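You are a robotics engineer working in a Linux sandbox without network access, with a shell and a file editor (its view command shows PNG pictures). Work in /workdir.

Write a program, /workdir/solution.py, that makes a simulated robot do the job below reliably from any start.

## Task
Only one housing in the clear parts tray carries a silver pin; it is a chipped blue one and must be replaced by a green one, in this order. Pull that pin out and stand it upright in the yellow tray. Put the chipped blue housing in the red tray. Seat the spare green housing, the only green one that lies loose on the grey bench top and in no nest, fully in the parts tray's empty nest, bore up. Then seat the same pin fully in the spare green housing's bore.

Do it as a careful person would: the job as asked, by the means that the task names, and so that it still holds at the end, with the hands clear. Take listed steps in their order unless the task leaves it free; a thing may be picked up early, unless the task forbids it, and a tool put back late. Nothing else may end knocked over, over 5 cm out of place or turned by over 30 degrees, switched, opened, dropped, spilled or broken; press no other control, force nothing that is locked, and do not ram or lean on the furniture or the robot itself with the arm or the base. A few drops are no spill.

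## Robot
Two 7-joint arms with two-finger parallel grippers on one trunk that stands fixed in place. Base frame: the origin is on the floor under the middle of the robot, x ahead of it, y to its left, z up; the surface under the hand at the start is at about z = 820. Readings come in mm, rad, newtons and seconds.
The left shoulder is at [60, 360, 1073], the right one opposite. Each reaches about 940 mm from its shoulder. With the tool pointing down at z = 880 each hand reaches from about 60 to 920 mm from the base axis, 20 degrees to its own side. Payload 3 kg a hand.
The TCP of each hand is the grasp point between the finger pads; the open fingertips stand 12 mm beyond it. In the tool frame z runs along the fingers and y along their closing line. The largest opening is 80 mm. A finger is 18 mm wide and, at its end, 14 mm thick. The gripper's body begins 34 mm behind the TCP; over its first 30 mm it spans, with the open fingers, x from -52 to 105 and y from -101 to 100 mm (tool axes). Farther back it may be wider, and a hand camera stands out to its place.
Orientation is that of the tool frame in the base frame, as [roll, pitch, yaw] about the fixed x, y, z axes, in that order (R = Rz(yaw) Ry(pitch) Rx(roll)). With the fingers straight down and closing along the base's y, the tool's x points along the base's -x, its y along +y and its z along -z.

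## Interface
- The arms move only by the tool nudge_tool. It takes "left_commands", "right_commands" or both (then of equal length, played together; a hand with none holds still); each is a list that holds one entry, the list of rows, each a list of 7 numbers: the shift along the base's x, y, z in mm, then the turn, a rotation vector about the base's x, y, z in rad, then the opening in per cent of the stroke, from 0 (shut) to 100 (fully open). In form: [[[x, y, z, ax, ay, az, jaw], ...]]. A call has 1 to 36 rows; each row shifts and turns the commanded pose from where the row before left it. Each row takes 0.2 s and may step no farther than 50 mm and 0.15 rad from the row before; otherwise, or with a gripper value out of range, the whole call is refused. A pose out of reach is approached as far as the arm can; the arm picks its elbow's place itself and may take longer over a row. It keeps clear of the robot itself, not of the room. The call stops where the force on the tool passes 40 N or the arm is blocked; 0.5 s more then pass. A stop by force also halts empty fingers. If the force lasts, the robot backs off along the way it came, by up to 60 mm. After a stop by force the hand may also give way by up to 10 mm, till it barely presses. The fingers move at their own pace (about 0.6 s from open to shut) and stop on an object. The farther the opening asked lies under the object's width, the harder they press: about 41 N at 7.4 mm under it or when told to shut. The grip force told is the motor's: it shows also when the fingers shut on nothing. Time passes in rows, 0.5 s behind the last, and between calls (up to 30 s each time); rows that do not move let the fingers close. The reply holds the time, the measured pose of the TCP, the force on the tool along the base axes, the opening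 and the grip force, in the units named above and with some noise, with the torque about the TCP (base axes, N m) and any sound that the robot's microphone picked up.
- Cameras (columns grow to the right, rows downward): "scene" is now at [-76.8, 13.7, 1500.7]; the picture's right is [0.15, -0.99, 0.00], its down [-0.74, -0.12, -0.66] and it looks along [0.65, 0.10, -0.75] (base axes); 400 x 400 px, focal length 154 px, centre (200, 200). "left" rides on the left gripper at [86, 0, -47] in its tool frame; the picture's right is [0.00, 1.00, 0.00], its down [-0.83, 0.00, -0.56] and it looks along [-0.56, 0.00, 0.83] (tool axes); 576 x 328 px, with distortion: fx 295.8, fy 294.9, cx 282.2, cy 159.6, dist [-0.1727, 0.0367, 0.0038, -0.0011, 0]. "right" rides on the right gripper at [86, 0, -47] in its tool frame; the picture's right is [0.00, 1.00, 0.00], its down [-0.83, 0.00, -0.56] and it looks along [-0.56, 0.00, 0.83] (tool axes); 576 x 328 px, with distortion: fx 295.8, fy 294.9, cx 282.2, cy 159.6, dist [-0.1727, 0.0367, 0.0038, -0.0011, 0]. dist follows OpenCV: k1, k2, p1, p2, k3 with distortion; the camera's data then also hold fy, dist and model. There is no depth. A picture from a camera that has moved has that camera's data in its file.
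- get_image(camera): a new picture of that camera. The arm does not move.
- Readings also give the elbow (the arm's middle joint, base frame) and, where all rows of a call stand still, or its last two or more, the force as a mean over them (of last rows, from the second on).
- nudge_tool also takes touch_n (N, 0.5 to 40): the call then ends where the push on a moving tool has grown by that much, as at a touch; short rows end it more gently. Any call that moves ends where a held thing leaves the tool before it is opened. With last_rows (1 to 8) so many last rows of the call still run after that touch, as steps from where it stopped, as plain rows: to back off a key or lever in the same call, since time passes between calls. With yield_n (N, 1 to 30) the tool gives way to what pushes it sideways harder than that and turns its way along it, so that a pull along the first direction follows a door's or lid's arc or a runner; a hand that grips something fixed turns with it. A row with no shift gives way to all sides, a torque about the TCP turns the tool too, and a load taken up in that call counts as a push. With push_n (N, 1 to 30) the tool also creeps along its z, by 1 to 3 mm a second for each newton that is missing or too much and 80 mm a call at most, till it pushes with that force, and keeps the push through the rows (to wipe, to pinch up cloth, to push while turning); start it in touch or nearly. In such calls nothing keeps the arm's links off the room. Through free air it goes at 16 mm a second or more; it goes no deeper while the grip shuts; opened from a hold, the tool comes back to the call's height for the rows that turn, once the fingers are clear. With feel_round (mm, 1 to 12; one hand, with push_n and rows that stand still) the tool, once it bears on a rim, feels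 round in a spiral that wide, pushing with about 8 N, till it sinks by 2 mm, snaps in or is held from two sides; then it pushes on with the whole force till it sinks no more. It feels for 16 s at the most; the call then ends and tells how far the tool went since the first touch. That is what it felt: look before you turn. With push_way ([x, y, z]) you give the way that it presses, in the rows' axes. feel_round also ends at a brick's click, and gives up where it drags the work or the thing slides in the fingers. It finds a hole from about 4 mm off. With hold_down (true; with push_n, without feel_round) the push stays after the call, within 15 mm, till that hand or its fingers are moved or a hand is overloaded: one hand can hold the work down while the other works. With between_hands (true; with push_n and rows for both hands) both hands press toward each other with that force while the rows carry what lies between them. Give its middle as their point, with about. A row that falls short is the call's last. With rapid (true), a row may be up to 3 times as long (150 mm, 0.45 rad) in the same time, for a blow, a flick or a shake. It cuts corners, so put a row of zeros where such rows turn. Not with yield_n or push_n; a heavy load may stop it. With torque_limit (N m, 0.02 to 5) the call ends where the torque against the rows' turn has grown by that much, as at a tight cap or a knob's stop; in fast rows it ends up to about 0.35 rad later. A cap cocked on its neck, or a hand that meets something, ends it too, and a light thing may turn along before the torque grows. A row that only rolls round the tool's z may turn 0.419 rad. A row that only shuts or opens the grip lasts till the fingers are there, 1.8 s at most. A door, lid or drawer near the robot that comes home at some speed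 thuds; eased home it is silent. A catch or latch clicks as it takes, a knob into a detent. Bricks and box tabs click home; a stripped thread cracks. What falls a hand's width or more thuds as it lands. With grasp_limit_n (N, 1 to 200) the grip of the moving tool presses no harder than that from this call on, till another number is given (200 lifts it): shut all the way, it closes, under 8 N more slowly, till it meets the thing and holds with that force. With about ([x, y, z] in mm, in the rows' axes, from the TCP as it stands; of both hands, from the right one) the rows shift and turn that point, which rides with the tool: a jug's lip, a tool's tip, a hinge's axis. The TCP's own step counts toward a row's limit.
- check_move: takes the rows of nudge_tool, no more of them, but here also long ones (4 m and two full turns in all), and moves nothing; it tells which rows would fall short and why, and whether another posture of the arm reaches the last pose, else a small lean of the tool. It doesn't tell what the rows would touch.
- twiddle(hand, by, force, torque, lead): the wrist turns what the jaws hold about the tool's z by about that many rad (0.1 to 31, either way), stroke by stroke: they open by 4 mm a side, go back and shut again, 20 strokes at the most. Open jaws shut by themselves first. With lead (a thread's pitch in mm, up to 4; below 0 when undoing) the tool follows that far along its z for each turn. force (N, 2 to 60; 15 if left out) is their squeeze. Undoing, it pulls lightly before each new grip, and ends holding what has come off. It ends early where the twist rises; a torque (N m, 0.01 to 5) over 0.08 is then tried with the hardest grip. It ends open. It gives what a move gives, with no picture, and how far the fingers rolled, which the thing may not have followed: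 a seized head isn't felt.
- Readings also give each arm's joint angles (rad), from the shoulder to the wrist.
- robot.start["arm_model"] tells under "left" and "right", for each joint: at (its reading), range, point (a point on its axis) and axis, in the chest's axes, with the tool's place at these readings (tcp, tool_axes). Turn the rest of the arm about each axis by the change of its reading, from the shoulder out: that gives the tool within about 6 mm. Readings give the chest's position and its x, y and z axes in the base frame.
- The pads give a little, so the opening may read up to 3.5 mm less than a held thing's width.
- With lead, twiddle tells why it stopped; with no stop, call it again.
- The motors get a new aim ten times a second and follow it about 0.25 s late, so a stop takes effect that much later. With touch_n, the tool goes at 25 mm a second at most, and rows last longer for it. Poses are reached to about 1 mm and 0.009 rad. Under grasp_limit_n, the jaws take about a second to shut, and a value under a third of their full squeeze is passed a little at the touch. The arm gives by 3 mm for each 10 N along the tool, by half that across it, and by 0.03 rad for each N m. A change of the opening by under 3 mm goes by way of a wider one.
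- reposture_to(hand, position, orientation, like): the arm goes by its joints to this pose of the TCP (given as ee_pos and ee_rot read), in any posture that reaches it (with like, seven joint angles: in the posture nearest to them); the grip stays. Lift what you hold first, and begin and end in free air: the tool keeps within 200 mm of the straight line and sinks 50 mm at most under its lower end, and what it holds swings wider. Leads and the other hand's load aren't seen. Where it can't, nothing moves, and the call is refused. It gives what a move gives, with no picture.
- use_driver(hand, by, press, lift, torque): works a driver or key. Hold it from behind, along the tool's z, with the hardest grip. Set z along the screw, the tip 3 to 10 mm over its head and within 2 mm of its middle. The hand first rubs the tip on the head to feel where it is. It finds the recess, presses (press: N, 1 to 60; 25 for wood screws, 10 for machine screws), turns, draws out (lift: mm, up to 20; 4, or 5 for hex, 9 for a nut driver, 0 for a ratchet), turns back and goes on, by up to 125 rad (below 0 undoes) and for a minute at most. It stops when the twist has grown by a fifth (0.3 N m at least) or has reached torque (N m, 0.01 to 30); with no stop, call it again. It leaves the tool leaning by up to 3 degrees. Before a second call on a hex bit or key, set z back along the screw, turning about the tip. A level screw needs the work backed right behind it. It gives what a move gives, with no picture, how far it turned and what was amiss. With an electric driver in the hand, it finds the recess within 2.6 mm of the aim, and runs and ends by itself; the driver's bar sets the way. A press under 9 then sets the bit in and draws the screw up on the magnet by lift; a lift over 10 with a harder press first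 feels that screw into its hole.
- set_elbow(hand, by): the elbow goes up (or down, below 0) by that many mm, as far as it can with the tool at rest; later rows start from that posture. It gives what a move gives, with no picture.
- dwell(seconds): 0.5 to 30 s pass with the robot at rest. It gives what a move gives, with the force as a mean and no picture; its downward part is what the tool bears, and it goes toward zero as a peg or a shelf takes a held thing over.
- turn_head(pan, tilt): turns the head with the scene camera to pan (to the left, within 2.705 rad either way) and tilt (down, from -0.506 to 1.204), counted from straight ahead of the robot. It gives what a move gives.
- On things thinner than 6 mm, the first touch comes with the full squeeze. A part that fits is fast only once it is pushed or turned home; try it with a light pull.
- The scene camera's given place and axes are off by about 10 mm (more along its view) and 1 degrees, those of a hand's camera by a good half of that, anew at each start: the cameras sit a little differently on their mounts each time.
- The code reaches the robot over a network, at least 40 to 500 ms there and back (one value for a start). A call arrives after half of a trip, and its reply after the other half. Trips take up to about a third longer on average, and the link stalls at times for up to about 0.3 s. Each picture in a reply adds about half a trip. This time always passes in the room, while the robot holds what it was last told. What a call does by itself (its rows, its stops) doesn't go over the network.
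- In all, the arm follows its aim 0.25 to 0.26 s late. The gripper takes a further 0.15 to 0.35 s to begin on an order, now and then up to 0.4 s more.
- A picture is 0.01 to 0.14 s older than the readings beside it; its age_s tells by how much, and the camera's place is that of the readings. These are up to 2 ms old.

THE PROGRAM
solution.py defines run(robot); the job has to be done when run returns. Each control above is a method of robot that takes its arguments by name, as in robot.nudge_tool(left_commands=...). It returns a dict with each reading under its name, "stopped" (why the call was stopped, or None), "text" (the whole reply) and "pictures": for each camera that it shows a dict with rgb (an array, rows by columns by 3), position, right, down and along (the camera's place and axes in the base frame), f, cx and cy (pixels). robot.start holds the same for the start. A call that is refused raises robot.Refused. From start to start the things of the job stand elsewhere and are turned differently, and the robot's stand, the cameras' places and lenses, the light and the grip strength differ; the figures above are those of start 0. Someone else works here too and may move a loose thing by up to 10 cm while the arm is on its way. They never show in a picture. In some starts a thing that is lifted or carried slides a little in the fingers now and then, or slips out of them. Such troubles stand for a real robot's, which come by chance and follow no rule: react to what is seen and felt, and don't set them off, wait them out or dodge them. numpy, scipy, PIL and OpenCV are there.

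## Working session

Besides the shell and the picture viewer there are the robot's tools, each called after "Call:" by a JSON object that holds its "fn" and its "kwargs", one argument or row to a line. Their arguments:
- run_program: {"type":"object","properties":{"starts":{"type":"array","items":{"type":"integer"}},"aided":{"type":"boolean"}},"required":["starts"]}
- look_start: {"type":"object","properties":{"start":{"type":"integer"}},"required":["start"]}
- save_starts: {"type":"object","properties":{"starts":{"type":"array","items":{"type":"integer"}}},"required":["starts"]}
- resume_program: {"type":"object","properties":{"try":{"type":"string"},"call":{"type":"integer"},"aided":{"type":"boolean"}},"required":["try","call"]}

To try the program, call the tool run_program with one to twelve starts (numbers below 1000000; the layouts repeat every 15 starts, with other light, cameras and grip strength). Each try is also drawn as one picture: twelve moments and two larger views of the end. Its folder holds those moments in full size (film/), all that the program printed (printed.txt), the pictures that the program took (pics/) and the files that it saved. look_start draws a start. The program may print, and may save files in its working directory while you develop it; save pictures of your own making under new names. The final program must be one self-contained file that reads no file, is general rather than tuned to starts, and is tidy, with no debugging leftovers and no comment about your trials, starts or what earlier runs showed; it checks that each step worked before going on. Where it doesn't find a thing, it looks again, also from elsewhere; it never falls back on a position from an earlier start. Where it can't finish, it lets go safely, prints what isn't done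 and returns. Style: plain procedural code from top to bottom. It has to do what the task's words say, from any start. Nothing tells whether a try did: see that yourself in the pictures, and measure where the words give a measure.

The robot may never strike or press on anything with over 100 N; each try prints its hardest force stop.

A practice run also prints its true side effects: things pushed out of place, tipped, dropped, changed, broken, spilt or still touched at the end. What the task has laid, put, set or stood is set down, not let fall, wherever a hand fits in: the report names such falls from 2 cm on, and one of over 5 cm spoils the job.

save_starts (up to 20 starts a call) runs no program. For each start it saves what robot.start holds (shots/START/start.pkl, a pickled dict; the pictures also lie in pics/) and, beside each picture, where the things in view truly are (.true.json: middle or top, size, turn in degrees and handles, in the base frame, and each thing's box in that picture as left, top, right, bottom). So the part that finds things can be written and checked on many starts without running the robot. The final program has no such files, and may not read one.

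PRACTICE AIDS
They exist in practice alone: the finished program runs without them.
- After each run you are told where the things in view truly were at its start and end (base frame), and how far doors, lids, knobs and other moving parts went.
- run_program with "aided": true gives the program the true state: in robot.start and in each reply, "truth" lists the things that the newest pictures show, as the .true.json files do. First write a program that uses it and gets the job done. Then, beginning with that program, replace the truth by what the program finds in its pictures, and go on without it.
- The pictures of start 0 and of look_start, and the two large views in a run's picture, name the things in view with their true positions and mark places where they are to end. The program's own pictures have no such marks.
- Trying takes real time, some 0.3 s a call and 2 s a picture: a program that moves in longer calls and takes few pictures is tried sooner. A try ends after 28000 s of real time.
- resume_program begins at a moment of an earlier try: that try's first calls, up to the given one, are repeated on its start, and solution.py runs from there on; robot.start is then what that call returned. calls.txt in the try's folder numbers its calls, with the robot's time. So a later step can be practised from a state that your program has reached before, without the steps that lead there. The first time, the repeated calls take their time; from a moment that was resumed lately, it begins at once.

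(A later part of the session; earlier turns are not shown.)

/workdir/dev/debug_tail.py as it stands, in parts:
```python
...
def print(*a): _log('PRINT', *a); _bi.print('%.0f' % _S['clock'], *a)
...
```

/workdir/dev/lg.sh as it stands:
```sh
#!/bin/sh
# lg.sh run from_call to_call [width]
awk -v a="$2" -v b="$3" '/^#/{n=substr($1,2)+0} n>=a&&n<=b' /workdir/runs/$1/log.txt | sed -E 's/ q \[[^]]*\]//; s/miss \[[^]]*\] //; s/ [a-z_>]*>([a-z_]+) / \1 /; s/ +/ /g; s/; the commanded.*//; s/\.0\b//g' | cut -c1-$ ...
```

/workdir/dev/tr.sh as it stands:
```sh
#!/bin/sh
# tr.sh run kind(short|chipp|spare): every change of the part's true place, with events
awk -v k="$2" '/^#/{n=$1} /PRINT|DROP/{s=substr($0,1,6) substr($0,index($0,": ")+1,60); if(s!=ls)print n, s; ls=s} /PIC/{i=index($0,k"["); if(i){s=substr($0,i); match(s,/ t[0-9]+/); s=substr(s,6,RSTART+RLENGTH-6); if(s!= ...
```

Call:
{"fn": "run_program", "kwargs": {
  "starts": [49,50,51,52,53,54],
  "aided": true
}}

```text
start 49: the program ran to its end; ended at 353 s after 153 calls; force stops 0; side effects: none; picture: runs/021_start49/film.png
truly, at the start (base frame, mm): short aluminium pin middle [871.0, 129.0, 911.0], turned -90.0 degrees; hold tray top [590.0, 145.0, 822.0], turned -90.0 degrees; chipped bearing housing middle [871.0, 129.0, 898.0], turned -90.0 degrees; reject tray middle [590.0, -135.0, 837.0], turned -90.0 degrees; spare bearing housing middle [302.0, -97.0, 830.0], turned -77.0 degrees; middle left green nest top [871.0, 129.0, 887.0], turned -90.0 degrees; bore top [302.0, -97.0, 820.0], turned -57.0 degrees; inspect button middle [555.0, 262.0, 880.0], slid to -0.0 (shut 0.0, open 4.0); recipe dial middle [555.0, 317.0, 880.0], turned to -45.0 degrees (shut -45.0, open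 45.0); beacon switch middle [555.0, 372.0, 880.0], turned to 90.0 degrees (shut 0.0, open 90.0); camera switch middle [555.0, 425.0, 880.0], turned to 90.0 degrees (shut 0.0, open 90.0); bearing housing middle [772.0, -218.0, 898.0], turned -90.0 degrees; bearing housing middle [772.0, -136.0, 898.0], turned -91.0 degrees; bearing housing middle [772.0, -298.0, 898.0], turned -90.0 degrees; aluminium pin middle [637.0, -249.0, 853.0], turned -90.0 degrees; aluminium pin middle [585.0, -301.0, 853.0], turned -90.0 degrees
truly, at the end (base frame, mm): short aluminium pin middle [456.0, 66.0, 833.0], turned -34.0 degrees; hold tray top [610.0, 141.0, 822.0], turned -90.0 degrees; chipped bearing housing middle [870.0, 129.0, 898.0], turned -90.0 degrees; reject tray middle [590.0, -135.0, 837.0], turned -90.0 degrees; spare bearing housing middle [302.0, -97.0, 830.0], turned -77.0 degrees; middle left green nest top [871.0, 129.0, 887.0], turned -90.0 degrees; bore top [302.0, -97.0, 820.0], turned -57.0 degrees; camera data plug middle [540.0, -483.0, 877.0], turned 90.0 degrees; camera switch middle [555.0, 425.0, 880.0], turned to 90.0 degrees (shut 0.0, open 90.0); laptop power plug middle [540.0, -397.0, 865.0], turned 90.0 degrees; beacon switch middle [555.0, 372.0, 880.0], turned to 90.0 degrees (shut 0.0, open 90.0); laptop middle [719.0, -717.0, 973.0], turned -122.0 degrees; aluminium pin middle [585.0, -301.0, 853.0], turned -90.0 degrees; aluminium pin middle [533.0, -249.0, 853.0], turned -90.0 degrees; pin block middle [585.0, -275.0, 832.0], turned 0.0 degrees
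truly, parts that move: inspect button slides from 0 (shut) to 4 (open) mm: -0 at the start, -0 to -0 on the way, -0 at the end; recipe dial turns from -45 (shut) to 45 (open) degrees: -45 at the start, -45 to -45 on the way, -45 at the end; beacon switch turns from 0 (shut) to 90 (open) degrees: 90 at the start, 90 to 90 on the way, 90 at the end; camera switch turns from 0 (shut) to 90 (open) degrees: 90 at the start, 90 to 90 on the way, 90 at the end
67 standing the pin in the yellow tray: the pin slipped out of the fingers
142 standing the pin in the yellow tray: the pin slipped out of the fingers
348 standing the pin in the yellow tray: the pin slipped out of the fingers
353 Not done: standing the pin in the yellow tray; putting the chipped housing in the red tray; seating the spare housing in the nest; seating the pin in the spare housing

start 50: the program ran to its end; ended at 560 s after 253 calls; force stops 0; side effects: none; picture: runs/021_start50/film.png
truly, at the start (base frame, mm): short aluminium pin middle [871.0, 129.0, 911.0], turned -90.0 degrees; hold tray top [395.0, 208.0, 822.0], turned -44.0 degrees; chipped bearing housing middle [871.0, 129.0, 898.0], turned -90.0 degrees; reject tray middle [590.0, -135.0, 837.0], turned -90.0 degrees; spare bearing housing middle [438.0, -27.0, 830.0], turned 84.0 degrees; middle left green nest top [871.0, 129.0, 887.0], turned -90.0 degrees; bore top [438.0, -27.0, 820.0], turned 104.0 degrees; bearing housing middle [772.0, -136.0, 898.0], turned -91.0 degrees; recipe dial middle [555.0, 317.0, 880.0], turned to -45.0 degrees (shut -45.0, open 45.0); bearing housing middle [772.0, -218.0, 898.0], turned -90.0 degrees; beacon switch middle [555.0, 372.0, 880.0], turned to 90.0 degrees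 (shut 0.0, open 90.0); inspect button middle [555.0, 262.0, 880.0], slid to -0.0 (shut 0.0, open 4.0); bearing housing middle [772.0, -31.0, 897.0], turned -90.0 degrees; camera switch middle [555.0, 425.0, 880.0], turned to 90.0 degrees (shut 0.0, open 90.0); aluminium pin middle [637.0, -249.0, 853.0], turned -90.0 degrees; bearing housing middle [772.0, -298.0, 898.0], turned -90.0 degrees
truly, at the end (base frame, mm): short aluminium pin middle [639.0, 97.0, 844.0], turned -86.0 degrees; hold tray top [395.0, 208.0, 822.0], turned -44.0 degrees; chipped bearing housing middle [590.0, -136.0, 835.0], turned -125.0 degrees; reject tray middle [590.0, -135.0, 837.0], turned -90.0 degrees; spare bearing housing middle [871.0, 128.0, 897.0], turned 91.0 degrees; middle left green nest top [871.0, 129.0, 887.0], turned -90.0 degrees; bore top [871.0, 128.0, 887.0], turned 111.0 degrees; camera data plug middle [540.0, -483.0, 877.0], turned 90.0 degrees; laptop power plug middle [540.0, -397.0, 865.0], turned 90.0 degrees; laptop middle [719.0, -717.0, 973.0], turned -122.0 degrees; aluminium pin middle [585.0, -301.0, 853.0], turned -90.0 degrees; aluminium pin middle [533.0, -249.0, 853.0], turned -90.0 degrees; pin block middle [585.0, -275.0, 832.0], turned 0.0 degrees; hold tray middle [395.0, 208.0, 837.0], turned -44.0 degrees
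truly, parts that move: recipe dial turns from -45 (shut) to 45 (open) degrees: -45 at the start, -45 to -45 on the way, -45 at the end; beacon switch turns from 0 (shut) to 90 (open) degrees: 90 at the start, 90 to 90 on the way, 90 at the end; inspect button slides from 0 (shut) to 4 (open) mm: -0 at the start, -0 to -0 on the way, -0 at the end; camera switch turns from 0 (shut) to 90 (open) degrees: 90 at the start, 90 to 90 on the way, 90 at the end
70 standing the pin in the yellow tray: the pin slipped out of the fingers
269 standing the pin in the yellow tray: the pin slipped out of the fingers
555 seating the pin in the spare housing: the pin slipped out of the fingers
560 Not done: seating the pin in the spare housing

start 51: the program ran to its end; ended at 477 s after 224 calls; force stops 0; side effects: none; picture: runs/021_start51/film.png
truly, at the start (base frame, mm): short aluminium pin middle [871.0, 129.0, 911.0], turned -90.0 degrees; hold tray top [590.0, 145.0, 822.0], turned -90.0 degrees; chipped bearing housing middle [871.0, 129.0, 898.0], turned -90.0 degrees; reject tray middle [616.0, -139.0, 837.0], turned -88.0 degrees; spare bearing housing middle [374.0, 155.0, 830.0], turned -51.0 degrees; middle left green nest top [871.0, 129.0, 887.0], turned -90.0 degrees; bore top [374.0, 155.0, 820.0], turned -31.0 degrees; recipe dial middle [555.0, 317.0, 880.0], turned to -45.0 degrees (shut -45.0, open 45.0); inspect button middle [555.0, 262.0, 880.0], slid to -0.0 (shut 0.0, open 4.0); beacon switch middle [555.0, 372.0, 880.0], turned to 90.0 degrees (shut 0.0, open 90.0); camera switch middle [555.0, 425.0, 880.0], turned to 90.0 degrees (shut 0.0, open 90.0); aluminium pin middle [533.0, -249.0, 853.0], turned -90.0 degrees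; aluminium pin middle [585.0, -301.0, 853.0], turned -90.0 degrees; aluminium pin middle [637.0, -249.0, 853.0], turned -90.0 degrees; pin block middle [585.0, -275.0, 832.0], turned 0.0 degrees; laptop power plug middle [540.0, -397.0, 865.0], turned 90.0 degrees
truly, at the end (base frame, mm): short aluminium pin middle [582.0, 144.0, 848.0], turned -138.0 degrees; hold tray top [582.0, 144.0, 822.0], turned -91.0 degrees; chipped bearing housing middle [616.0, -139.0, 835.0], turned -125.0 degrees; reject tray middle [616.0, -139.0, 837.0], turned -88.0 degrees; spare bearing housing middle [393.0, -118.0, 830.0], turned -70.0 degrees; middle left green nest top [871.0, 129.0, 887.0], turned -90.0 degrees; bore top [393.0, -118.0, 820.0], turned -50.0 degrees; camera data plug middle [540.0, -483.0, 877.0], turned 90.0 degrees; camera switch middle [555.0, 425.0, 880.0], turned to 90.0 degrees (shut 0.0, open 90.0); laptop power plug middle [540.0, -397.0, 865.0], turned 90.0 degrees; beacon switch middle [555.0, 372.0, 880.0], turned to 90.0 degrees (shut 0.0, open 90.0); laptop middle [719.0, -717.0, 973.0], turned -122.0 degrees; aluminium pin middle [585.0, -301.0, 853.0], turned -90.0 degrees; aluminium pin middle [533.0, -249.0, 853.0], turned -90.0 degrees; pin block middle [585.0, -275.0, 832.0], turned 0.0 degrees
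truly, parts that move: recipe dial turns from -45 (shut) to 45 (open) degrees: -45 at the start, -45 to -45 on the way, -45 at the end; inspect button slides from 0 (shut) to 4 (open) mm: -0 at the start, -0 to -0 on the way, -0 at the end; beacon switch turns from 0 (shut) to 90 (open) degrees: 90 at the start, 90 to 90 on the way, 90 at the end; camera switch turns from 0 (shut) to 90 (open) degrees: 90 at the start, 90 to 90 on the way, 90 at the end
70 standing the pin in the yellow tray: the pin slipped out of the fingers
236 seating the spare housing in the nest: the spare housing slipped out of the fingers
340 seating the spare housing in the nest: the spare housing did not come down onto the bench
347 seating the spare housing in the nest: the spare housing slipped out of the fingers
472 seating the spare housing in the nest: the spare housing slipped out of the fingers
477 Not done: seating the spare housing in the nest; seating the pin in the spare housing

start 52: the program ran to its end; ended at 478 s after 276 calls; force stops 0; side effects: none; picture: runs/021_start52/film.png
truly, at the start (base frame, mm): short aluminium pin middle [871.0, 129.0, 911.0], turned -90.0 degrees; hold tray top [590.0, 145.0, 822.0], turned -90.0 degrees; chipped bearing housing middle [871.0, 129.0, 898.0], turned -90.0 degrees; reject tray middle [590.0, -135.0, 837.0], turned -90.0 degrees; spare bearing housing middle [342.0, -19.0, 830.0], turned -51.0 degrees; middle left green nest top [871.0, 129.0, 887.0], turned -90.0 degrees; bore top [342.0, -19.0, 820.0], turned -31.0 degrees; inspect button middle [555.0, 262.0, 880.0], slid to -0.0 (shut 0.0, open 4.0); recipe dial middle [555.0, 317.0, 880.0], turned to -45.0 degrees (shut -45.0, open 45.0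); beacon switch middle [555.0, 372.0, 880.0], turned to 90.0 degrees (shut 0.0, open 90.0); camera switch middle [555.0, 425.0, 880.0], turned to 90.0 degrees (shut 0.0, open 90.0); hold tray middle [590.0, 145.0, 837.0], turned -90.0 degrees; aluminium pin middle [533.0, -249.0, 853.0], turned -90.0 degrees; aluminium pin middle [637.0, -249.0, 853.0], turned -90.0 degrees; bearing housing middle [772.0, -136.0, 898.0], turned -91.0 degrees; bearing housing middle [772.0, 129.0, 897.0], turned -91.0 degrees
truly, at the end (base frame, mm): short aluminium pin middle [703.0, 98.0, 833.0], turned -174.0 degrees; hold tray top [589.0, 145.0, 822.0], turned -90.0 degrees; chipped bearing housing middle [588.0, -134.0, 835.0], turned -124.0 degrees; reject tray middle [590.0, -135.0, 837.0], turned -90.0 degrees; spare bearing housing middle [870.0, 130.0, 897.0], turned -90.0 degrees; middle left green nest top [871.0, 129.0, 887.0], turned -90.0 degrees; bore top [870.0, 130.0, 887.0], turned -70.0 degrees; camera data plug middle [540.0, -483.0, 877.0], turned 90.0 degrees; laptop power plug middle [540.0, -397.0, 865.0], turned 90.0 degrees; laptop middle [719.0, -717.0, 973.0], turned -122.0 degrees; aluminium pin middle [585.0, -301.0, 853.0], turned -90.0 degrees; aluminium pin middle [533.0, -249.0, 853.0], turned -90.0 degrees; pin block middle [585.0, -275.0, 832.0], turned 0.0 degrees
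truly, parts that move: inspect button slides from 0 (shut) to 4 (open) mm: -0 at the start, -0 to -0 on the way, -0 at the end; recipe dial turns from -45 (shut) to 45 (open) degrees: -45 at the start, -45 to -45 on the way, -45 at the end; beacon switch turns from 0 (shut) to 90 (open) degrees: 90 at the start, 90 to 90 on the way, 90 at the end; camera switch turns from 0 (shut) to 90 (open) degrees: 90 at the start, 90 to 90 on the way, 90 at the end
62 standing the pin in the yellow tray: the pin slipped out of the fingers
342 seating the pin in the spare housing: the pin slipped out of the fingers
378 seating the pin in the spare housing: there is no room to take the pin
422 seating the pin in the spare housing: there is no room to take the pin
466 seating the pin in the spare housing: there is no room to take the pin
478 Not done: seating the pin in the spare housing

start 53: the program ran to its end; ended at 246 s after 106 calls; force stops 0; side effects: none; picture: runs/021_start53/film.png
truly, at the start (base frame, mm): short aluminium pin middle [871.0, 179.0, 911.0], turned -90.0 degrees; hold tray top [590.0, 195.0, 822.0], turned -90.0 degrees; chipped bearing housing middle [871.0, 179.0, 898.0], turned -90.0 degrees; reject tray middle [590.0, -85.0, 837.0], turned -90.0 degrees; spare bearing housing middle [422.0, -103.0, 830.0], turned 7.0 degrees; middle left green nest top [871.0, 179.0, 887.0], turned -90.0 degrees; bore top [422.0, -103.0, 820.0], turned 27.0 degrees; inspect button middle [555.0, 312.0, 880.0], slid to -0.0 (shut 0.0, open 4.0); recipe dial middle [555.0, 367.0, 880.0], turned to -45.0 degrees (shut -45.0, open 45.0); beacon switch middle [555.0, 422.0, 880.0], turned to 90.0 degrees (shut 0.0, open 90.0); bearing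 housing middle [772.0, -168.0, 898.0], turned -90.0 degrees; bearing housing middle [772.0, -248.0, 898.0], turned -90.0 degrees; bearing housing middle [772.0, -86.0, 898.0], turned -91.0 degrees; camera switch middle [555.0, 475.0, 880.0], turned to 90.0 degrees (shut 0.0, open 90.0); aluminium pin middle [637.0, -199.0, 853.0], turned -90.0 degrees; hold tray middle [590.0, 195.0, 837.0], turned -90.0 degrees
truly, at the end (base frame, mm): short aluminium pin middle [405.0, 66.0, 844.0], turned 39.0 degrees; hold tray top [590.0, 195.0, 822.0], turned -90.0 degrees; chipped bearing housing middle [871.0, 179.0, 898.0], turned -90.0 degrees; reject tray middle [590.0, -85.0, 837.0], turned -90.0 degrees; spare bearing housing middle [422.0, -103.0, 830.0], turned 7.0 degrees; middle left green nest top [871.0, 179.0, 887.0], turned -90.0 degrees; bore top [422.0, -103.0, 820.0], turned 27.0 degrees; camera data plug middle [540.0, -433.0, 877.0], turned 90.0 degrees; laptop power plug middle [540.0, -347.0, 865.0], turned 90.0 degrees; laptop middle [719.0, -667.0, 973.0], turned -122.0 degrees; aluminium pin middle [585.0, -251.0, 853.0], turned -90.0 degrees
truly, parts that move: inspect button slides from 0 (shut) to 4 (open) mm: -0 at the start, -0 to -0 on the way, -0 at the end; recipe dial turns from -45 (shut) to 45 (open) degrees: -45 at the start, -45 to -45 on the way, -45 at the end; beacon switch turns from 0 (shut) to 90 (open) degrees: 90 at the start, 90 to 90 on the way, 90 at the end; camera switch turns from 0 (shut) to 90 (open) degrees: 90 at the start, 90 to 90 on the way, 90 at the end
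71 standing the pin in the yellow tray: the pin slipped out of the fingers
154 standing the pin in the yellow tray: the pin slipped out of the fingers
236 standing the pin in the yellow tray: the pin slipped out of the fingers
246 Not done: standing the pin in the yellow tray; putting the chipped housing in the red tray; seating the spare housing in the nest; seating the pin in the spare housing

start 54: the program ran to its end; ended at 440 s after 210 calls; force stops 0; side effects: none; picture: runs/021_start54/film.png
truly, at the start (base frame, mm): short aluminium pin middle [871.0, 29.0, 911.0], turned -90.0 degrees; hold tray top [590.0, 45.0, 822.0], turned -90.0 degrees; chipped bearing housing middle [871.0, 29.0, 898.0], turned -90.0 degrees; reject tray middle [590.0, -235.0, 837.0], turned -90.0 degrees; spare bearing housing middle [246.0, 97.0, 830.0], turned 19.0 degrees; middle left green nest top [871.0, 29.0, 887.0], turned -90.0 degrees; bore top [246.0, 97.0, 820.0], turned 39.0 degrees; recipe dial middle [555.0, 217.0, 880.0], turned to -45.0 degrees (shut -45.0, open 45.0); inspect button middle [555.0, 162.0, 880.0], slid to -0.0 (shut 0.0, open 4.0); beacon switch middle [555.0, 272.0, 880.0], turned to 90.0 degrees (shut 0.0, open 90.0); camera switch middle [555.0, 325.0, 880.0], turned to 90.0 degrees (shut 0.0, open 90.0); aluminium pin middle [637.0, -349.0, 853.0], turned -90.0 degrees; aluminium pin middle [533.0, -349.0, 853.0], turned -90.0 degrees; aluminium pin middle [585.0, -401.0, 853.0], turned -90.0 degrees; bearing housing middle [772.0, -318.0, 898.0], turned -90.0 degrees; bearing housing middle [772.0, -236.0, 898.0], turned -91.0 degrees
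truly, at the end (base frame, mm): short aluminium pin middle [646.0, 55.0, 837.0], turned -114.0 degrees; hold tray top [589.0, 45.0, 822.0], turned -90.0 degrees; chipped bearing housing middle [591.0, -236.0, 835.0], turned -125.0 degrees; reject tray middle [590.0, -235.0, 837.0], turned -90.0 degrees; spare bearing housing middle [871.0, 29.0, 897.0], turned -90.0 degrees; middle left green nest top [871.0, 29.0, 887.0], turned -90.0 degrees; bore top [871.0, 29.0, 887.0], turned -70.0 degrees; camera data plug middle [540.0, -583.0, 877.0], turned 90.0 degrees; laptop power plug middle [540.0, -497.0, 865.0], turned 90.0 degrees; aluminium pin middle [585.0, -401.0, 853.0], turned -90.0 degrees; aluminium pin middle [533.0, -349.0, 853.0], turned -90.0 degrees; camera switch middle [555.0, 325.0, 880.0], turned to 90.0 degrees (shut 0.0, open 90.0); pin block middle [585.0, -375.0, 832.0], turned 0.0 degrees; beacon switch middle [555.0, 272.0, 880.0], turned to 90.0 degrees (shut 0.0, open 90.0); aluminium pin middle [637.0, -349.0, 853.0], turned -90.0 degrees; recipe dial middle [555.0, 217.0, 880.0], turned to -45.0 degrees (shut -45.0, open 45.0)
truly, parts that move: recipe dial turns from -45 (shut) to 45 (open) degrees: -45 at the start, -45 to -45 on the way, -45 at the end; inspect button slides from 0 (shut) to 4 (open) mm: -0 at the start, -0 to -0 on the way, -0 at the end; beacon switch turns from 0 (shut) to 90 (open) degrees: 90 at the start, 90 to 90 on the way, 90 at the end; camera switch turns from 0 (shut) to 90 (open) degrees: 90 at the start, 90 to 90 on the way, 90 at the end
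74 standing the pin in the yellow tray: the pin slipped out of the fingers
160 standing the pin in the yellow tray: the pin slipped out of the fingers
434 seating the pin in the spare housing: the pin slipped out of the fingers
440 Not done: seating the pin in the spare housing
```

```bash
cd /workdir/dev; for s in 49 50 53 54; do echo == $s; ./tr.sh 021_start$s short | cut -c1-110; grep -E "changes|DROP" ../runs/021_start$s/log.txt | grep -v "PIC\|^#" | cut -c1-200; done
```

```text
== 49
#4 p1 look_over_bench [871, 129, 911] y-90.0 t0
#31 DROP pDROP pin
#35 PRINT  the pin slipped out of the fingers
#37 p13 look_down_on [639, 106, 836] y63.0 t90
#58 p21 look_down_on [626, 114, 836] y63.0 t90
#71 PRINT  the pin slipped out of the fingers
#74 p23 look_down_on [539, 168, 837] y131.0 t90
#95 p31 look_down_on [544, 162, 836] y131.0 t90
#107 p33 look_down_on [560, 165, 836] y131.0 t90
#133 p39 look_down_on [402, -5, 832] y66.0 t90
#152 PRINT  the pin slipped out of the fingers
#153 PRINT  standing the pin in the yellow tray; putting the chipped ho
DROP pin
        changes [array([638.3, 104.4, 834.5]), array([500.3, 176.4, 834.5]), array([692.3, 116.4, 834.5]), array([498.3, 120.4, 834.5]), array([688.3, 172.4, 834.5]), array([608.3, 200.4, 834.5])]
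        changes [array([536.3, 172.4, 834.5]), array([588.3, 192.4, 834.5]), array([654.3, 194.4, 834.5]), array([502.3, 128.4, 834.5]), array([688.3,  96.4, 834.5]), array([690.3, 152.4, 834.5])]
== 50
#4 p1 look_over_bench [871, 129, 911] y-90.0 t0
#31 DROP pDROP pin
#35 PRINT  the pin slipped out of the fingers
#37 p13 look_down_on [694, 64, 833] y-179.0 t90
#65 p23 look_down_on [692, 120, 832] y-179.0 t90
#91 p29 look_down_on [408, -151, 833] y-71.0 t90
#109 PRINT  the pin slipped out of the fingers
#111 p33 look_down_on [457, -101, 833] y130.0 t90
#148 p45 look_down_on [416, -159, 844] y-129.0 t180
#170 p52 let_go [395, 208, 848] y-95.0 t180
#248 DROP pDROP pin
#252 PRINT  the pin slipped out of the fingers
#253 PRINT  seating the pin in the spare housing
DROP pin
        changes [array([693.5,  70.8, 834.5])]
        changes [array([461.5, -93.2, 834.5]), array([439.5, 202.8, 834.5])]
DROP pin
== 53
#4 p1 look_over_bench [871, 179, 911] y-90.0 t0
#31 DROP pDROP pin
#35 PRINT  the pin slipped out of the fingers
#37 p13 look_down_on [563, 210, 837] y-173.0 t90
#70 PRINT  the pin slipped out of the fingers
#76 p23 look_down_on [448, 103, 833] y120.0 t90
#104 PRINT  the pin slipped out of the fingers
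#106 PRINT  standing the pin in the yellow tray; putting the chipped ho
DROP pin
        changes [array([564. , 207.2, 834.5]), array([612. , 179.2, 834.5]), array([660. , 207.2, 834.5]), array([660. , 151.2, 834.5]), array([564. , 151.2, 834.5]), array([546. , 259.2, 834.5])]
        changes [array([458. ,  91.2, 834.5])]
== 54
#4 p1 look_over_bench [871, 29, 911] y-90.0 t0
#31 DROP pDROP pin
#35 PRINT  the pin slipped out of the fingers
#37 p13 look_down_on [652, 70, 837] y-90.0 t90
#58 p21 look_down_on [640, 62, 836] y-91.0 t90
#71 PRINT  the pin slipped out of the fingers
#73 p23 look_down_on [429, -76, 833] y-160.0 t90
#109 p35 look_down_on [396, -98, 844] y-87.0 t0
#135 p44 let_go [589, 44, 848] y-83.0 t0
#205 DROP pDROP pin
#209 PRINT  the pin slipped out of the fingers
#210 PRINT  seating the pin in the spare housing
DROP pin
        changes [array([647.9,  70.5, 834.5]), array([649.9,  14.5, 834.5])]
        changes [array([439.9, -73.5, 834.5])]
DROP pin
```

```bash
cd /workdir/dev; for s in 49 50 51 53 54; do echo == $s; grep -B5 PRINT ../runs/021_start$s/log.txt | grep -E "^#[0-9]+ [0-9]|PRINT" | sed -E 's/ q \[[^]]*\]//; s/ [a-z_>]*>([a-z_]+>[a-z_]+) / \1 /; s/ +/ /g; s/; the commanded.*//; s/\.0\b//g; s/miss \[[^]]*\] //' | grep -v check_hold | cut -c1-170; done
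```

```text
== 49
#32 62.4 find_tray>look_down_on l 15 [615.9 145.9 910.8] h-43.1 l28.9 F [0, -0.4, 0.6] w 36.3 
#33 64.5 find_tray>look_down_on l 4 [616.1 146. 910.7] h-43.1 l28.9 F [0.3, 0, -0.7] w 0 
PRINT standing the pin in the yellow tray: the pin slipped out of the fingers
#69 138.8 go_over_free_spot>follow l 36 [558. 93.7 888.2] h151.1 l-9.9 F [0.1, 0.4, 0.9] w 0 7 (left hand): the held thing left the tool; 
PRINT standing the pin in the yellow tray: the pin slipped out of the fingers
#150 346.1 go_over_free_spot>follow l 29 [390.7 -0.1 905.8] h32.4 l-0.3 F [-0.2, 0.1, -0.2] w 0.1 29 (left hand): the held thing left the tool; 
PRINT standing the pin in the yellow tray: the pin slipped out of the fingers
#153 353 park>follow l 19 [ 401.4 538.9 1129.9] h60.1 l-0.1 F [0.7, 0, 0.6] w 79.9 
PRINT Not done: standing the pin in the yellow tray; putting the chipped housing in the red tray; seating the spare housing in the nest; seating the pin in the spare hous
== 50
#32 65.9 find_tray>look_down_on l 12 [680.2 97.4 929.8] h-16 l29.6 F [-0.4, 0.1, -0.2] w 36 
#33 67.9 find_tray>look_down_on l 4 [680.3 97.4 929.7] h-16 l29.5 F [0, -0.1, 0.9] w 0 
PRINT standing the pin in the yellow tray: the pin slipped out of the fingers
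#107 265.8 go_over_free_spot>follow l 36 [ 390.8 -160.5 904.9] h23 l0.1 F [-0.5, -0.2, -0.1] w 0.1 36 (left hand): the held thing left the tool; 
PRINT standing the pin in the yellow tray: the pin slipped out of the fingers
#249 550.2 look_at_nest>look_down_on l 19 [659.1 102.9 912.3] h-15.6 l28.9 F [-0.5, 1.2, 0.7] w 36.4 
#250 552.2 look_at_nest>look_down_on l 4 [658.7 102.4 912.7] h-15.6 l28.9 F [-0.4, -0.7, 0.6] w 0.2 
PRINT seating the pin in the spare housing: the pin slipped out of the fingers
#253 559.9 park>follow l 22 [ 400.8 540.3 1129.8] h59.9 l0.1 F [0.1, -0.9, -0.3] w 79.1 
PRINT Not done: seating the pin in the spare housing
== 51
#33 65 find_tray>look_down_on l 11 [784.7 139.9 963.5] h-25.6 l29 F [-1.2, 1.8, 0.8] w 0 8 (left hand): the held thing left the tool; 
#34 66.6 find_tray>look_down_on l 4 [785.4 138.6 961.8] h-25.6 l28.9 F [-0.1, -0.2, 0.8] w 0 
PRINT standing the pin in the yellow tray: the pin slipped out of the fingers
#120 233.7 look_down_on>follow l 22 [776.5 129.5 943. ] h-16 l28.7 F [-0.4, -0.8, -0.2] w 0 16 (left hand): the held thing left the tool; 
PRINT seating the spare housing in the nest: the spare housing slipped out of the fingers
#159 335.8 seat_green_in_nest>set_on_bench l 1 [392. 0.3 886.4] h-24.4 l10 F [0, 0.1, -0.2] w 57.6 
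#160 338.2 seat_green_in_nest>set_on_bench l 20 [392. 0.6 869.4] h-24.4 l10 F [0.5, -0.3, 0.7] w 57.7 8 (left hand): TOUCH
#161 339.8 seat_green_in_nest>set_on_bench l 4 [391.7 1.7 912.8] h-24.4 l9.5 F [0.9, 0.4, -1] w 57.7 
PRINT seating the spare housing in the nest: the spare housing did not come down onto the bench
#163 343.8 go_over_free_spot>follow l 16 [ 392.2 -120.7 906.7] h-32.7 l-0.1 F [-0.4, -0.3, -0.7] w 0 13 (left hand): the held thing left the tool; 
PRINT seating the spare housing in the nest: the spare housing slipped out of the fingers
#219 464.3 seat_green_in_nest>take_standing l 3 [ 392.8 -118.7 841. ] h8.5 l28.9 F [0.2, 0.1, 0.1] w 52 
#220 466.5 shut_on>set_jaw l 2 [ 393. -118.7 841.2] h8.5 l28.9 F [0, -0.4, -0.3] w 39.8 
#221 468.7 take_standing>shut_on l 4 [ 393.8 -118.9 871. ] h8.2 l28.9 F [-0.3, -0.4, 0.7] w 0 4 (left hand): the held thing left the tool; 
PRINT seating the spare housing in the nest: the spare housing slipped out of the fingers
#224 477.2 park>follow l 23 [ 399.9 541.5 1129.7] h59.8 l-0 F [-0.4, 0.1, 0.4] w 80 
PRINT Not done: seating the spare housing in the nest; seating the pin in the spare housing
== 53
#32 66.1 find_tray>look_down_on l 19 [560.9 232.3 927.4] h-50 l29.1 F [-0.6, -0.8, 0.3] w 36.8 
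#33 68 find_tray>look_down_on l 4 [561.1 232.5 927.4] h-49.9 l29.2 F [0.5, -0.8, 0.6] w 0.1 
PRINT standing the pin in the yellow tray: the pin slipped out of the fingers
#68 151.2 go_over_free_spot>follow l 36 [391.6 60.6 894. ] h-170.1 l0.1 F [0.4, 0.4, -0.3] w 0.2 29 (left hand): the held thing left the tool; 
PRINT standing the pin in the yellow tray: the pin slipped out of the fingers
#102 233.4 go_over_free_spot>follow l 36 [391.9 59.8 896.4] h-152.3 l-0.1 F [0.5, -0.3, -0.6] w 0 9 (left hand): the held thing left the tool; 
PRINT standing the pin in the yellow tray: the pin slipped out of the fingers
#105 243.9 park>follow l 36 [ 418. 461.9 1108.4] h59.9 l-0.2 F [0.3, 1, 0.6] w 79.6 
#106 246 park>follow l 6 [ 399. 537.8 1129.3] h60 l-0.1 F [0.5, 0, -0.8] w 79.6 
PRINT Not done: standing the pin in the yellow tray; putting the chipped housing in the red tray; seating the spare housing in the nest; seating the pin in the spare hous
== 54
#32 68.7 find_tray>look_down_on l 14 [642.9 71.6 910.4] h-42.6 l29.1 F [0.6, -0.2, -0.4] w 36.3 
#33 70.7 find_tray>look_down_on l 4 [643.1 71.8 910.3] h-42.6 l29.1 F [0.4, 0.8, 0] w 0 
PRINT standing the pin in the yellow tray: the pin slipped out of the fingers
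#69 156.9 go_over_free_spot>follow l 36 [391.4 0.5 889.3] h93.2 l0.1 F [0.7, -0.4, 0.3] w 0 30 (left hand): the held thing left the tool; 
PRINT standing the pin in the yellow tray: the pin slipped out of the fingers
#206 428.9 look_at_nest>look_down_on l 7 [675.2 45.4 927.8] h-40.4 l28.8 F [-0.8, -0.7, -0.8] w 37.1 
#207 430.9 look_at_nest>look_down_on l 4 [675.2 45.5 927.9] h-40.4 l28.9 F [1, 0.5, -1] w 0 
PRINT seating the pin in the spare housing: the pin slipped out of the fingers
#210 439.9 park>follow l 25 [ 399.2 540.8 1130.1] h60.3 l0.1 F [0, 0.9, -0.2] w 80.3 
PRINT Not done: seating the pin in the spare housing
```

```bash
cd /workdir/dev; cat > slips.py <<'E'
import glob,re,sys
for d in sorted(glob.glob('/workdir/runs/'+sys.argv[1])):
    try:L=open(d+'/log.txt').read().split('\n')
    except: continue
    out=[];t0=None;drop=False
    for l in L:
        m=re.match(r'#(\d+) ([\d.]+) (\S+) ',l)
        if l.startswith('DROP'): drop=True
        if not m: continue
        w=float(re.search(r' w ([\d.-]+)',l).group(1))
        if m.group(3).endswith('>shut_on') :
            t0=float(m.group(2));out.append(('L' if 'lies' in m.group(3) else 'S')+'%.0f'%w);drop=False
        if 'left the tool' in l and not drop and t0: out[-1]+='!%.1fs'%(float(m.group(2))-t0);t0=None
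        elif drop and t0: out[-1]+='h';t0=None
    print(d.split('/')[-1][:3],d[-2:],' '.join(out))
E
python3 slips.py '01[2-9]_*'; python3 slips.py '021_*'; ./lg.sh 021_start53 58 69 200
```

```text
012 22 
013 15 
013 16 
013 18 
013 20 
013 24 
013 26 
013 29 
014 30 S24h L0 L80 L24 S4 S80 S4 S80 S24 S36h L58!8.9s L47 L58 L37!1.2s L36!5.2s L48!2.0s L36 S36 S31h S40 S24h L52!3.5s L24 S25
015 31 S25 S36 S40 S25
015 32 S24 S36 S40 S24
015 33 S24 S36 S40 S24
015 34 S25 S36 S40!3.4s S40 S24
015 35 S25 S36 S40 S24
015 36 S24 S35 S39 S24
015 37 S24 S36 S39 S24
015 38 S24 S36 S39 S24
015 39 S24 S36 S40 S24
015 40 S25 S36 S40 S24
015 41 S24 S35 S40 S24
015 42 S24 S35 S40 S24 S24
016 32 
017 33 
018 41 
019 43 S24h L24 S24 S36h S36 S39h S40 S24h L24 L24!6.5s L24 S24!2.0s S25
019 44 S24h S25 S36h S36 S40h L39 S40 S24h
019 45 S24h
019 46 S24h
019 47 S25h
019 48 S24h S24 S36h S36 S40h L47 L47 L47 L47 L47 L47 L47 L57 L57 L40 S40 S25h L47
021 49 S24h L24!2.5s L24 L24!6.9s
021 50 S24h L48 L24!8.4s L24 S24 S35 S39 S24h
021 51 S25h S25 S36 S40!13.3s L58!18.9s L57 L40 S0!0.0s
021 52 S24h L24 L24 S25 S36 S39 S24h
021 53 S25h L24!7.1s L24!3.0s
021 54 S25h L24!7.3s L24 S25 S36 S40 S25h
#58 reposture_to 
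#59 check_move every row is in reach
#60 129.8 follow l 36 [511.4 118. 975.3] h-112.2 l-5.9 F [0.2, -0.7, 0.5] w 50.8 
#61 135.7 follow l 12 [565.6 183. 895.9] h-84.2 l-9.8 F [0.2, -0.3, -0.3] w 50.8 
#62 136.9 settle l 2 [567.4 183.9 880.6] h-84.2 l-9.8 F [-0.3, -1, 0.7] w 50.8 
#63 138 settle l 1 [565.6 184.2 880.6] h-84.1 l-9.7 F [0.3, -0.6, 0.2] w 50.8 
#64 140.8 take_as_it_lies l 10 [564.8 189. 841.2] h-84.2 l-9.8 F [0, 0.4, -0.9] w 50.8 
#65 142.4 set_jaw l 2 [564.8 189.2 841.4] h-84.2 l-9.8 F [-0.2, 0.6, 0.1] w 24.3 
#66 144.1 shut_on l 4 [563.5 190.3 871.7] h-84.2 l-9.8 F [-0.1, 0.6, 0.2] w 24.3 
 resting_lean (np.float64(1.3100000000000016), np.float64(45.8984168738273))
#67 check_move every row is in reach
#68 151.2 follow l 36 [391.6 60.6 894. ] h-170.1 l0.1 F [0.4, 0.4, -0.3] w 0.2 29 (left hand): the held thing left the tool; 
#69 dwell 
```

```bash
cd /workdir/dev; ./lg.sh 021_start52 56 100 150 | grep -vE "PIC|matches|fit yellow|check_move"; echo; ./lg.sh 021_start54 92 108 150 | grep -vE "PIC|matches|fit yellow|check_move"
```

```text
#56 102.5 settle l 2 [653.1 157.6 877.4] h-178.2 l-0.2 F [0.5, 0.8, -0.1] w 39.2 
#57 103.2 settle l 1 [654.2 155.3 880. ] h-178.2 l-0.2 F [-0.6, 0.5, 0.2] w 39.2 
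#58 106 take_as_it_lies l 11 [651.8 154.8 838.6] h-178.7 l0.2 F [-0.6, 0, 0.8] w 39.2 
#59 107.4 set_jaw l 2 [651.7 154.7 838.7] h-178.7 l0.3 F [-0.6, -0.5, 0] w 23.8 
#60 108.8 shut_on l 4 [652.9 154.6 869.3] h-178.7 l0.3 F [-0.4, -0.1, -1] w 23.8 
 resting_lean (np.float64(0.05000000000000043), np.float64(15.594239007783774))
#62 116.9 follow l 36 [ 370.8 -181.7 883.4] h97 l0.1 F [-0.1, -0.2, -1] w 23.8 
#63 122.3 follow l 24 [ 370.8 -180.8 904.4] h-37 l-0 F [0, 0.3, -0.2] w 23.8 
 fit pin x1 [ 349.4 -164.1 901.8] yaw 54.6 tilt 90.2 q 1.00 [-27.7 0.2 2.5]
 resting_lean (np.float64(-0.00999999999999962), np.float64(15.175969847080815))
#65 123.4 set_on_bench l 1 [ 371.3 -180.2 886.2] h-37 l-0.4 F [-0.7, -0.2, -0.6] w 23.8 
 fit pin x1 [ 349.5 -162.9 883.2] yaw 56.2 tilt 90.6 q 0.99 [-27.8 0.2 2.6]
 resting_lean (np.float64(0.010000000000000397), np.float64(15.185556599970303))
#67 124.3 set_on_bench l 1 [ 371.1 -181.4 878.2] h-37 l0.4 F [-0.4, 0.2, -1.1] w 23.8 
#68 128.1 set_on_bench l 20 [ 370.8 -181.4 835.1] h-37 l0.7 F [0.3, 0.1, 0.3] w 23.8 16 (left hand): TOUCH
#69 129.5 set_jaw l 2 [ 370.8 -181.4 835.2] h-37 l0.7 F [-0.1, -0.5, -0.5] w 45.9 
#70 131.3 set_on_bench l 6 [ 371.6 -181.7 905.2] h-37 l0.7 F [-0.2, 0, -0.7] w 45.9 
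#71 134.5 follow l 13 [ 388.8 -116.4 948.4] h-60.1 l28.7 F [0.8, -0.7, -0.1] w 79.9 
#73 137.1 follow l 9 [ 309. -165.6 945.5] h-60 l29.1 F [-1.3, -0.3, 0] w 79.9 
#75 143.6 follow l 13 [ 338.3 -125.5 948. ] h-13.9 l29.2 F [-0.2, 0.4, 0.4] w 79.9 
#77 146.1 follow l 9 [ 315.1 -214.4 947.7] h-13.9 l29 F [-0.5, 0.3, -0.8] w 79.9 
#80 156.6 follow l 16 [ 390.7 -204.7 888.1] h-39.8 l-26 F [0.8, -0.1, 0] w 51.7 
#81 157.6 settle l 2 [ 389.1 -199.4 874.3] h-39.8 l-26 F [0.6, -0.7, 0.7] w 51.7 
#82 158.4 settle l 1 [ 388.1 -199.5 874.5] h-39.7 l-25.6 F [0.4, -0.5, -0.5] w 51.7 
#83 161.2 take_as_it_lies l 11 [ 378.1 -187.4 837.2] h-39.5 l-25.4 F [0, 0.1, 0.4] w 51.7 
#84 162.6 set_jaw l 2 [ 378.1 -186.6 837.7] h-39.5 l-25.4 F [-0.6, -1, -0.2] w 24.3 
#85 164 shut_on l 4 [ 377.1 -185.9 866.5] h-39.5 l-25.4 F [0, 0.6, -0.5] w 24.2 
 resting_lean (np.float64(1.1300000000000014), np.float64(35.93451340400245))
#87 169.2 follow l 21 [ 369.6 -181.6 904.5] h20.2 l-0.3 F [1.5, -0.3, -1.6] w 24.2 
 fit pin x1 [ 344.7 -191.7 891.1] yaw 82.3 tilt 67.2 q 0.34 [-27.8 1.2 13.2]
 fit pin x1 [ 334.1 -195.2 874.3] yaw 75.2 tilt 61.4 q 0.91 
 fit pin x1 [ 335.3 -197.4 873.8] yaw 78.4 tilt 60.8 q 0.90 
 fit pin x1 [ 339.2 -193.2 874.9] yaw 73 tilt 58.7 q 0.90 
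 resting_lean (np.float64(1.0700000000000014), np.float64(48.76239478068445))
#89 172 set_on_bench l 9 [ 372.3 -180.3 918.9] h20.9 l61.2 F [0.3, -0.5, -0.7] w 24.2 
 fit pin x1 [ 381.3 -177.2 876.5] yaw 53.6 tilt 2.5 q 0.88 [-33.5 0.3 28.4]
 resting_lean (np.float64(1.0300000000000014), np.float64(43.466418528027866))
#91 173.1 set_on_bench l 1 [ 370.7 -181.5 905.5] h20.7 l59.1 F [0, -0.6, -0.8] w 24.2 
#92 177.4 set_on_bench l 20 [ 372. -180.8 857.2] h19.9 l59.2 F [-0.1, 0.2, -0.4] w 24.2 19 (left hand): TOUCH
#93 178.8 set_jaw l 2 [ 371.2 -180.8 857. ] h19.9 l59.2 F [0.4, 0.2, -0.5] w 46.2 
#94 180.6 set_on_bench l 6 [ 371.5 -179.7 926.4] h20.2 l58.8 F [0.2, 0.2, 0.3] w 46.2 
#95 185 follow l 19 [ 388.1 -121. 946.4] h-60.2 l29.1 F [0, -0.5, -0.1] w 80 
#97 187.6 follow l 9 [ 309.7 -161.6 946.9] h-59.7 l28.9 F [-0.4, 0.4, 0.6] w 80 
 grasp_heading -1.0420852567802736
#100 191 follow l 9 [ 372.7 -180.8 896.2] h-59.6 l29 F [0, -0.1, -0.2] w 37.4 

#93 215.1 follow l 18 [ 434.8 -106.4 896.1] h-69 l-9.7 F [-0.5, 0, -0.1] w 51 
#94 216.3 settle l 2 [ 433.2 -101.9 880.3] h-69.5 l-9.7 F [-0.6, 0.2, -0.5] w 51 
#95 217.4 settle l 1 [ 434.5 -103.1 881.4] h-69 l-9.9 F [-0.2, -0.3, 0.7] w 51 
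#96 220.4 take_as_it_lies l 11 [430.8 -95.7 841.7] h-69.5 l-9.8 F [0.3, 0, 0.3] w 51 
#97 222.1 set_jaw l 2 [430.5 -95.9 842.1] h-69.5 l-9.4 F [0.2, 0.2, 0.6] w 23.9 
#98 223.8 shut_on l 4 [431.6 -95.7 871.4] h-69.5 l-9.3 F [-0.2, -0.7, -0.2] w 23.9 
 resting_lean (np.float64(1.3100000000000016), np.float64(42.68940236432982))
#100 230.1 follow l 24 [ 390.9 -100.8 905.2] h26 l-0.4 F [1.2, 0.9, -1.3] w 23.9 
 fit pin x1 [ 361.2 -115.1 893.7] yaw 64.4 tilt 76.3 q 0.22 [-33.6 0.2 11.9]
 fit pin x1 [ 349.4 -121. 890.4] yaw 98.5 tilt 86.7 q 0.85 
 fit pin x1 [ 351.9 -119.1 887.6] yaw 71.7 tilt 80 q 0.89 
 fit pin x1 [ 350.5 -117.3 880.2] yaw 52.6 tilt 71.9 q 0.88 
 resting_lean (np.float64(1.3100000000000016), np.float64(47.68849395452658))
#102 234.8 set_on_bench l 11 [ 390.4 -100.1 917.2] h25.7 l75.1 F [0.2, 0.4, -0.3] w 23.9 
 fit pin x1 [395.7 -97.2 867.3] yaw 36.6 tilt 7.3 q 0.88 [-46.9 -0.1 17.7]
 resting_lean (np.float64(1.3100000000000016), np.float64(51.501647055384765))
#104 237.3 set_on_bench l 1 [ 391.5 -101.3 914. ] h25.8 l75.1 F [-0.2, 0, -1] w 23.9 
#105 241.8 set_on_bench l 20 [ 391. -101.5 866.5] h25.8 l75.1 F [1.3, 0, 0.4] w 23.9 18 (left hand): TOUCH
#106 243.5 set_jaw l 2 [ 390.9 -101.4 866.5] h25.8 l75.1 F [0.8, -0.3, -0.2] w 45.7 
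#107 245.5 set_on_bench l 6 [ 391.1 -101.1 936.4] h25.7 l75.1 F [-0.6, 0.6, -0.5] w 45.7 
#108 251.3 follow l 19 [402.7 -38.2 947.1] h-54.2 l29 F [-0.4, -0.4, -0.6] w 80.2 
```

```bash
cd /workdir/dev; cat > slides.py <<'E'
import glob,re,sys
import numpy as np
for d in sorted(glob.glob('/workdir/runs/'+sys.argv[1])):
    L=open(d+'/log.txt').read().split('\n');out=[];cur=None
    for l in L:
        m=re.match(r'#(\d+) ([\d.]+) (\S+) ',l)
        if m and m.group(3).endswith('>shut_on'): cur=[];out.append(cur if 'lies' not in m.group(3) else [])
        m=re.match(r'\s+fit (\w+) x1 .* tilt ([\d.]+) q ([\d.]+) \[(.*)\]',l)
        if m and cur is not None: cur.append((m.group(1),np.array(m.group(4).split(),float),float(m.group(2)),float(m.group(3))))
    print(d[-2:],' | '.join('%s %.0f,%.0f t%.0f>%.0f,%.0f'%(c[0][0][0],c[0][1][0],c[0][1][2],c[0][2],c[-1][1][0],c[-1][1][2]) for c in out if c))
E
python3 slides.py '015_*'; python3 slides.py '021_*';  python3 slides.py '019_*'; ./lg.sh 021_start51 147 163 150 | grep -vE "matches|fit yellow|check_move"
```

```text
31 p -20,34 t0>-20,34 | b -12,20 t0>-12,20 | g -11,19 t2>-11,19 | p -19,35 t0>-18,35
32 p -18,35 t1>-17,35 | b -10,19 t0>-10,19 | g -10,19 t2>-10,19 | p -18,33 t1>-19,34
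33 p -19,36 t1>-19,35 | b -12,21 t1>-13,21 | g -9,19 t2>-9,19 | p -21,35 t1>-20,34
34 p -19,36 t0>-19,35 | b -18,28 t2>-17,28 | g -10,18 t1>-10,18 | p -20,36 t0>-19,36
35 p -20,36 t1>-20,36 | b -11,20 t0>-12,20 | g -11,19 t1>-11,19 | p -22,38 t1>-22,37
36 p -22,36 t1>-21,35 | b -16,24 t4>-16,24 | g -12,20 t1>-12,20 | p -20,36 t1>-19,35
37 p -21,37 t0>-19,34 | b -11,20 t0>-11,20 | g -10,19 t2>-11,19 | p -22,37 t1>-18,33
38 p -21,36 t0>-21,36 | b -10,19 t1>-10,19 | g -9,19 t1>-9,19 | p -20,36 t0>-20,36
39 p -21,36 t1>-21,36 | b -11,21 t0>-11,21 | g -10,18 t1>-10,19 | p -19,34 t1>-19,34
40 p -19,35 t0>-18,34 | b -11,20 t1>-12,20 | g -9,18 t1>-9,18 | p -21,38 t1>-17,35
41 p -20,36 t0>-19,35 | b -20,31 t3>-18,31 | g -10,18 t2>-13,22 | p -22,38 t1>-19,35
42 p -20,36 t0>-20,36 | b -11,20 t0>-11,20 | g -10,20 t0>-16,27 | p -22,36 t1>-20,34 | p -22,38 t1>-21,37
49 
50 p -20,36 t0>-18,34 | b -11,20 t0>-11,20 | g -10,19 t1>-10,19
51 p -21,36 t1>-20,36 | b -11,20 t1>-11,20
52 p -20,37 t0>-19,36 | b -12,19 t0>-12,19 | g -11,19 t0>-11,19
53 
54 p -19,36 t0>-19,35 | b -11,21 t1>-11,21 | g -10,17 t6>-13,23
43 p -20,35 t0>-20,36 | b -11,20 t1>-11,20 | g -10,19 t0>-10,19 | p -19,37 t1>-19,37
44 p -20,36 t0>-19,35 | b -12,20 t3>-12,21 | g -9,19 t1>-10,19
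45 
46 
47 
48 p -21,36 t0>-21,36 | b -12,19 t1>-12,19 | g -11,20 t1>-11,20
#148 316.1 follow l 11 [673.8 130.6 894.5] h0.4 l28.8 F [0.4, -0.3, -0.3] w 66.8 
#149 317.3 settle l 2 [682.7 127.9 881.4] h0 l29.2 F [-0.1, 0.8, 0.2] w 66.8 
#150 318.3 settle l 1 [682.6 129.8 880.8] h0.1 l29.2 F [0.5, 0, 0] w 66.8 
#151 321.1 take_as_it_lies l 10 [701.9 129.1 846.9] h0.3 l28.8 F [0.1, 0.4, 0.9] w 66.8 
#152 323.2 set_jaw l 2 [701.8 129. 847. ] h0.3 l28.8 F [1.1, -0.5, -0.3] w 57.6 
#153 324.9 shut_on l 4 [700.8 128.7 877.1] h0.1 l28.7 F [-2.9, -0.8, -1.1] w 57.6 
 resting_lean (np.float64(0.2300000000000006), np.float64(27.280464374303563))
#155 332.4 follow l 30 [391.9 -0. 905.6] h-24.4 l0.1 F [0, -0.4, -0.6] w 57.6 
#156 PIC 49 look_in_hand chipp[616, -139, 835] y-125 t0 spare[386, 2, 904] y-113 t94
 fit green x1 [396. -3. 905.1] yaw -112.9 tilt 93.9 q 0.98 [ 5.3 -0.2 0. ]
 resting_lean (np.float64(0.17000000000000054), np.float64(23.71088914022583))
#157 334.3 set_on_bench l 2 [392.1 1.4 893.4] h-24.3 l9.6 F [-0.4, 0.1, 0.2] w 57.6 
#158 PIC 50 look_in_hand chipp[616, -139, 835] y-125 t0 spare[387, 4, 891] y-113 t103
 fit green x1 [396.3 -1.3 894.2] yaw -112.8 tilt 103.4 q 0.96 [ 5.3 -0.2 -0. ]
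 resting_lean (np.float64(0.17000000000000054), np.float64(23.664785262097116))
#159 335.8 set_on_bench l 1 [392. 0.3 886.4] h-24.4 l10 F [0, 0.1, -0.2] w 57.6 
#160 338.2 set_on_bench l 20 [392. 0.6 869.4] h-24.4 l10 F [0.5, -0.3, 0.7] w 57.7 8 (left hand): TOUCH
#161 339.8 set_on_bench l 4 [391.7 1.7 912.8] h-24.4 l9.5 F [0.9, 0.4, -1] w 57.7 
PRINT seating the spare housing in the nest: the spare housing did not come down onto the bench
 resting_lean (np.float64(0.17000000000000054), np.float64(23.664785262097116))
#163 343.8 follow l 16 [ 392.2 -120.7 906.7] h-32.7 l-0.1 F [-0.4, -0.3, -0.7] w 0 13 (left hand): the held thing left the tool; 
```

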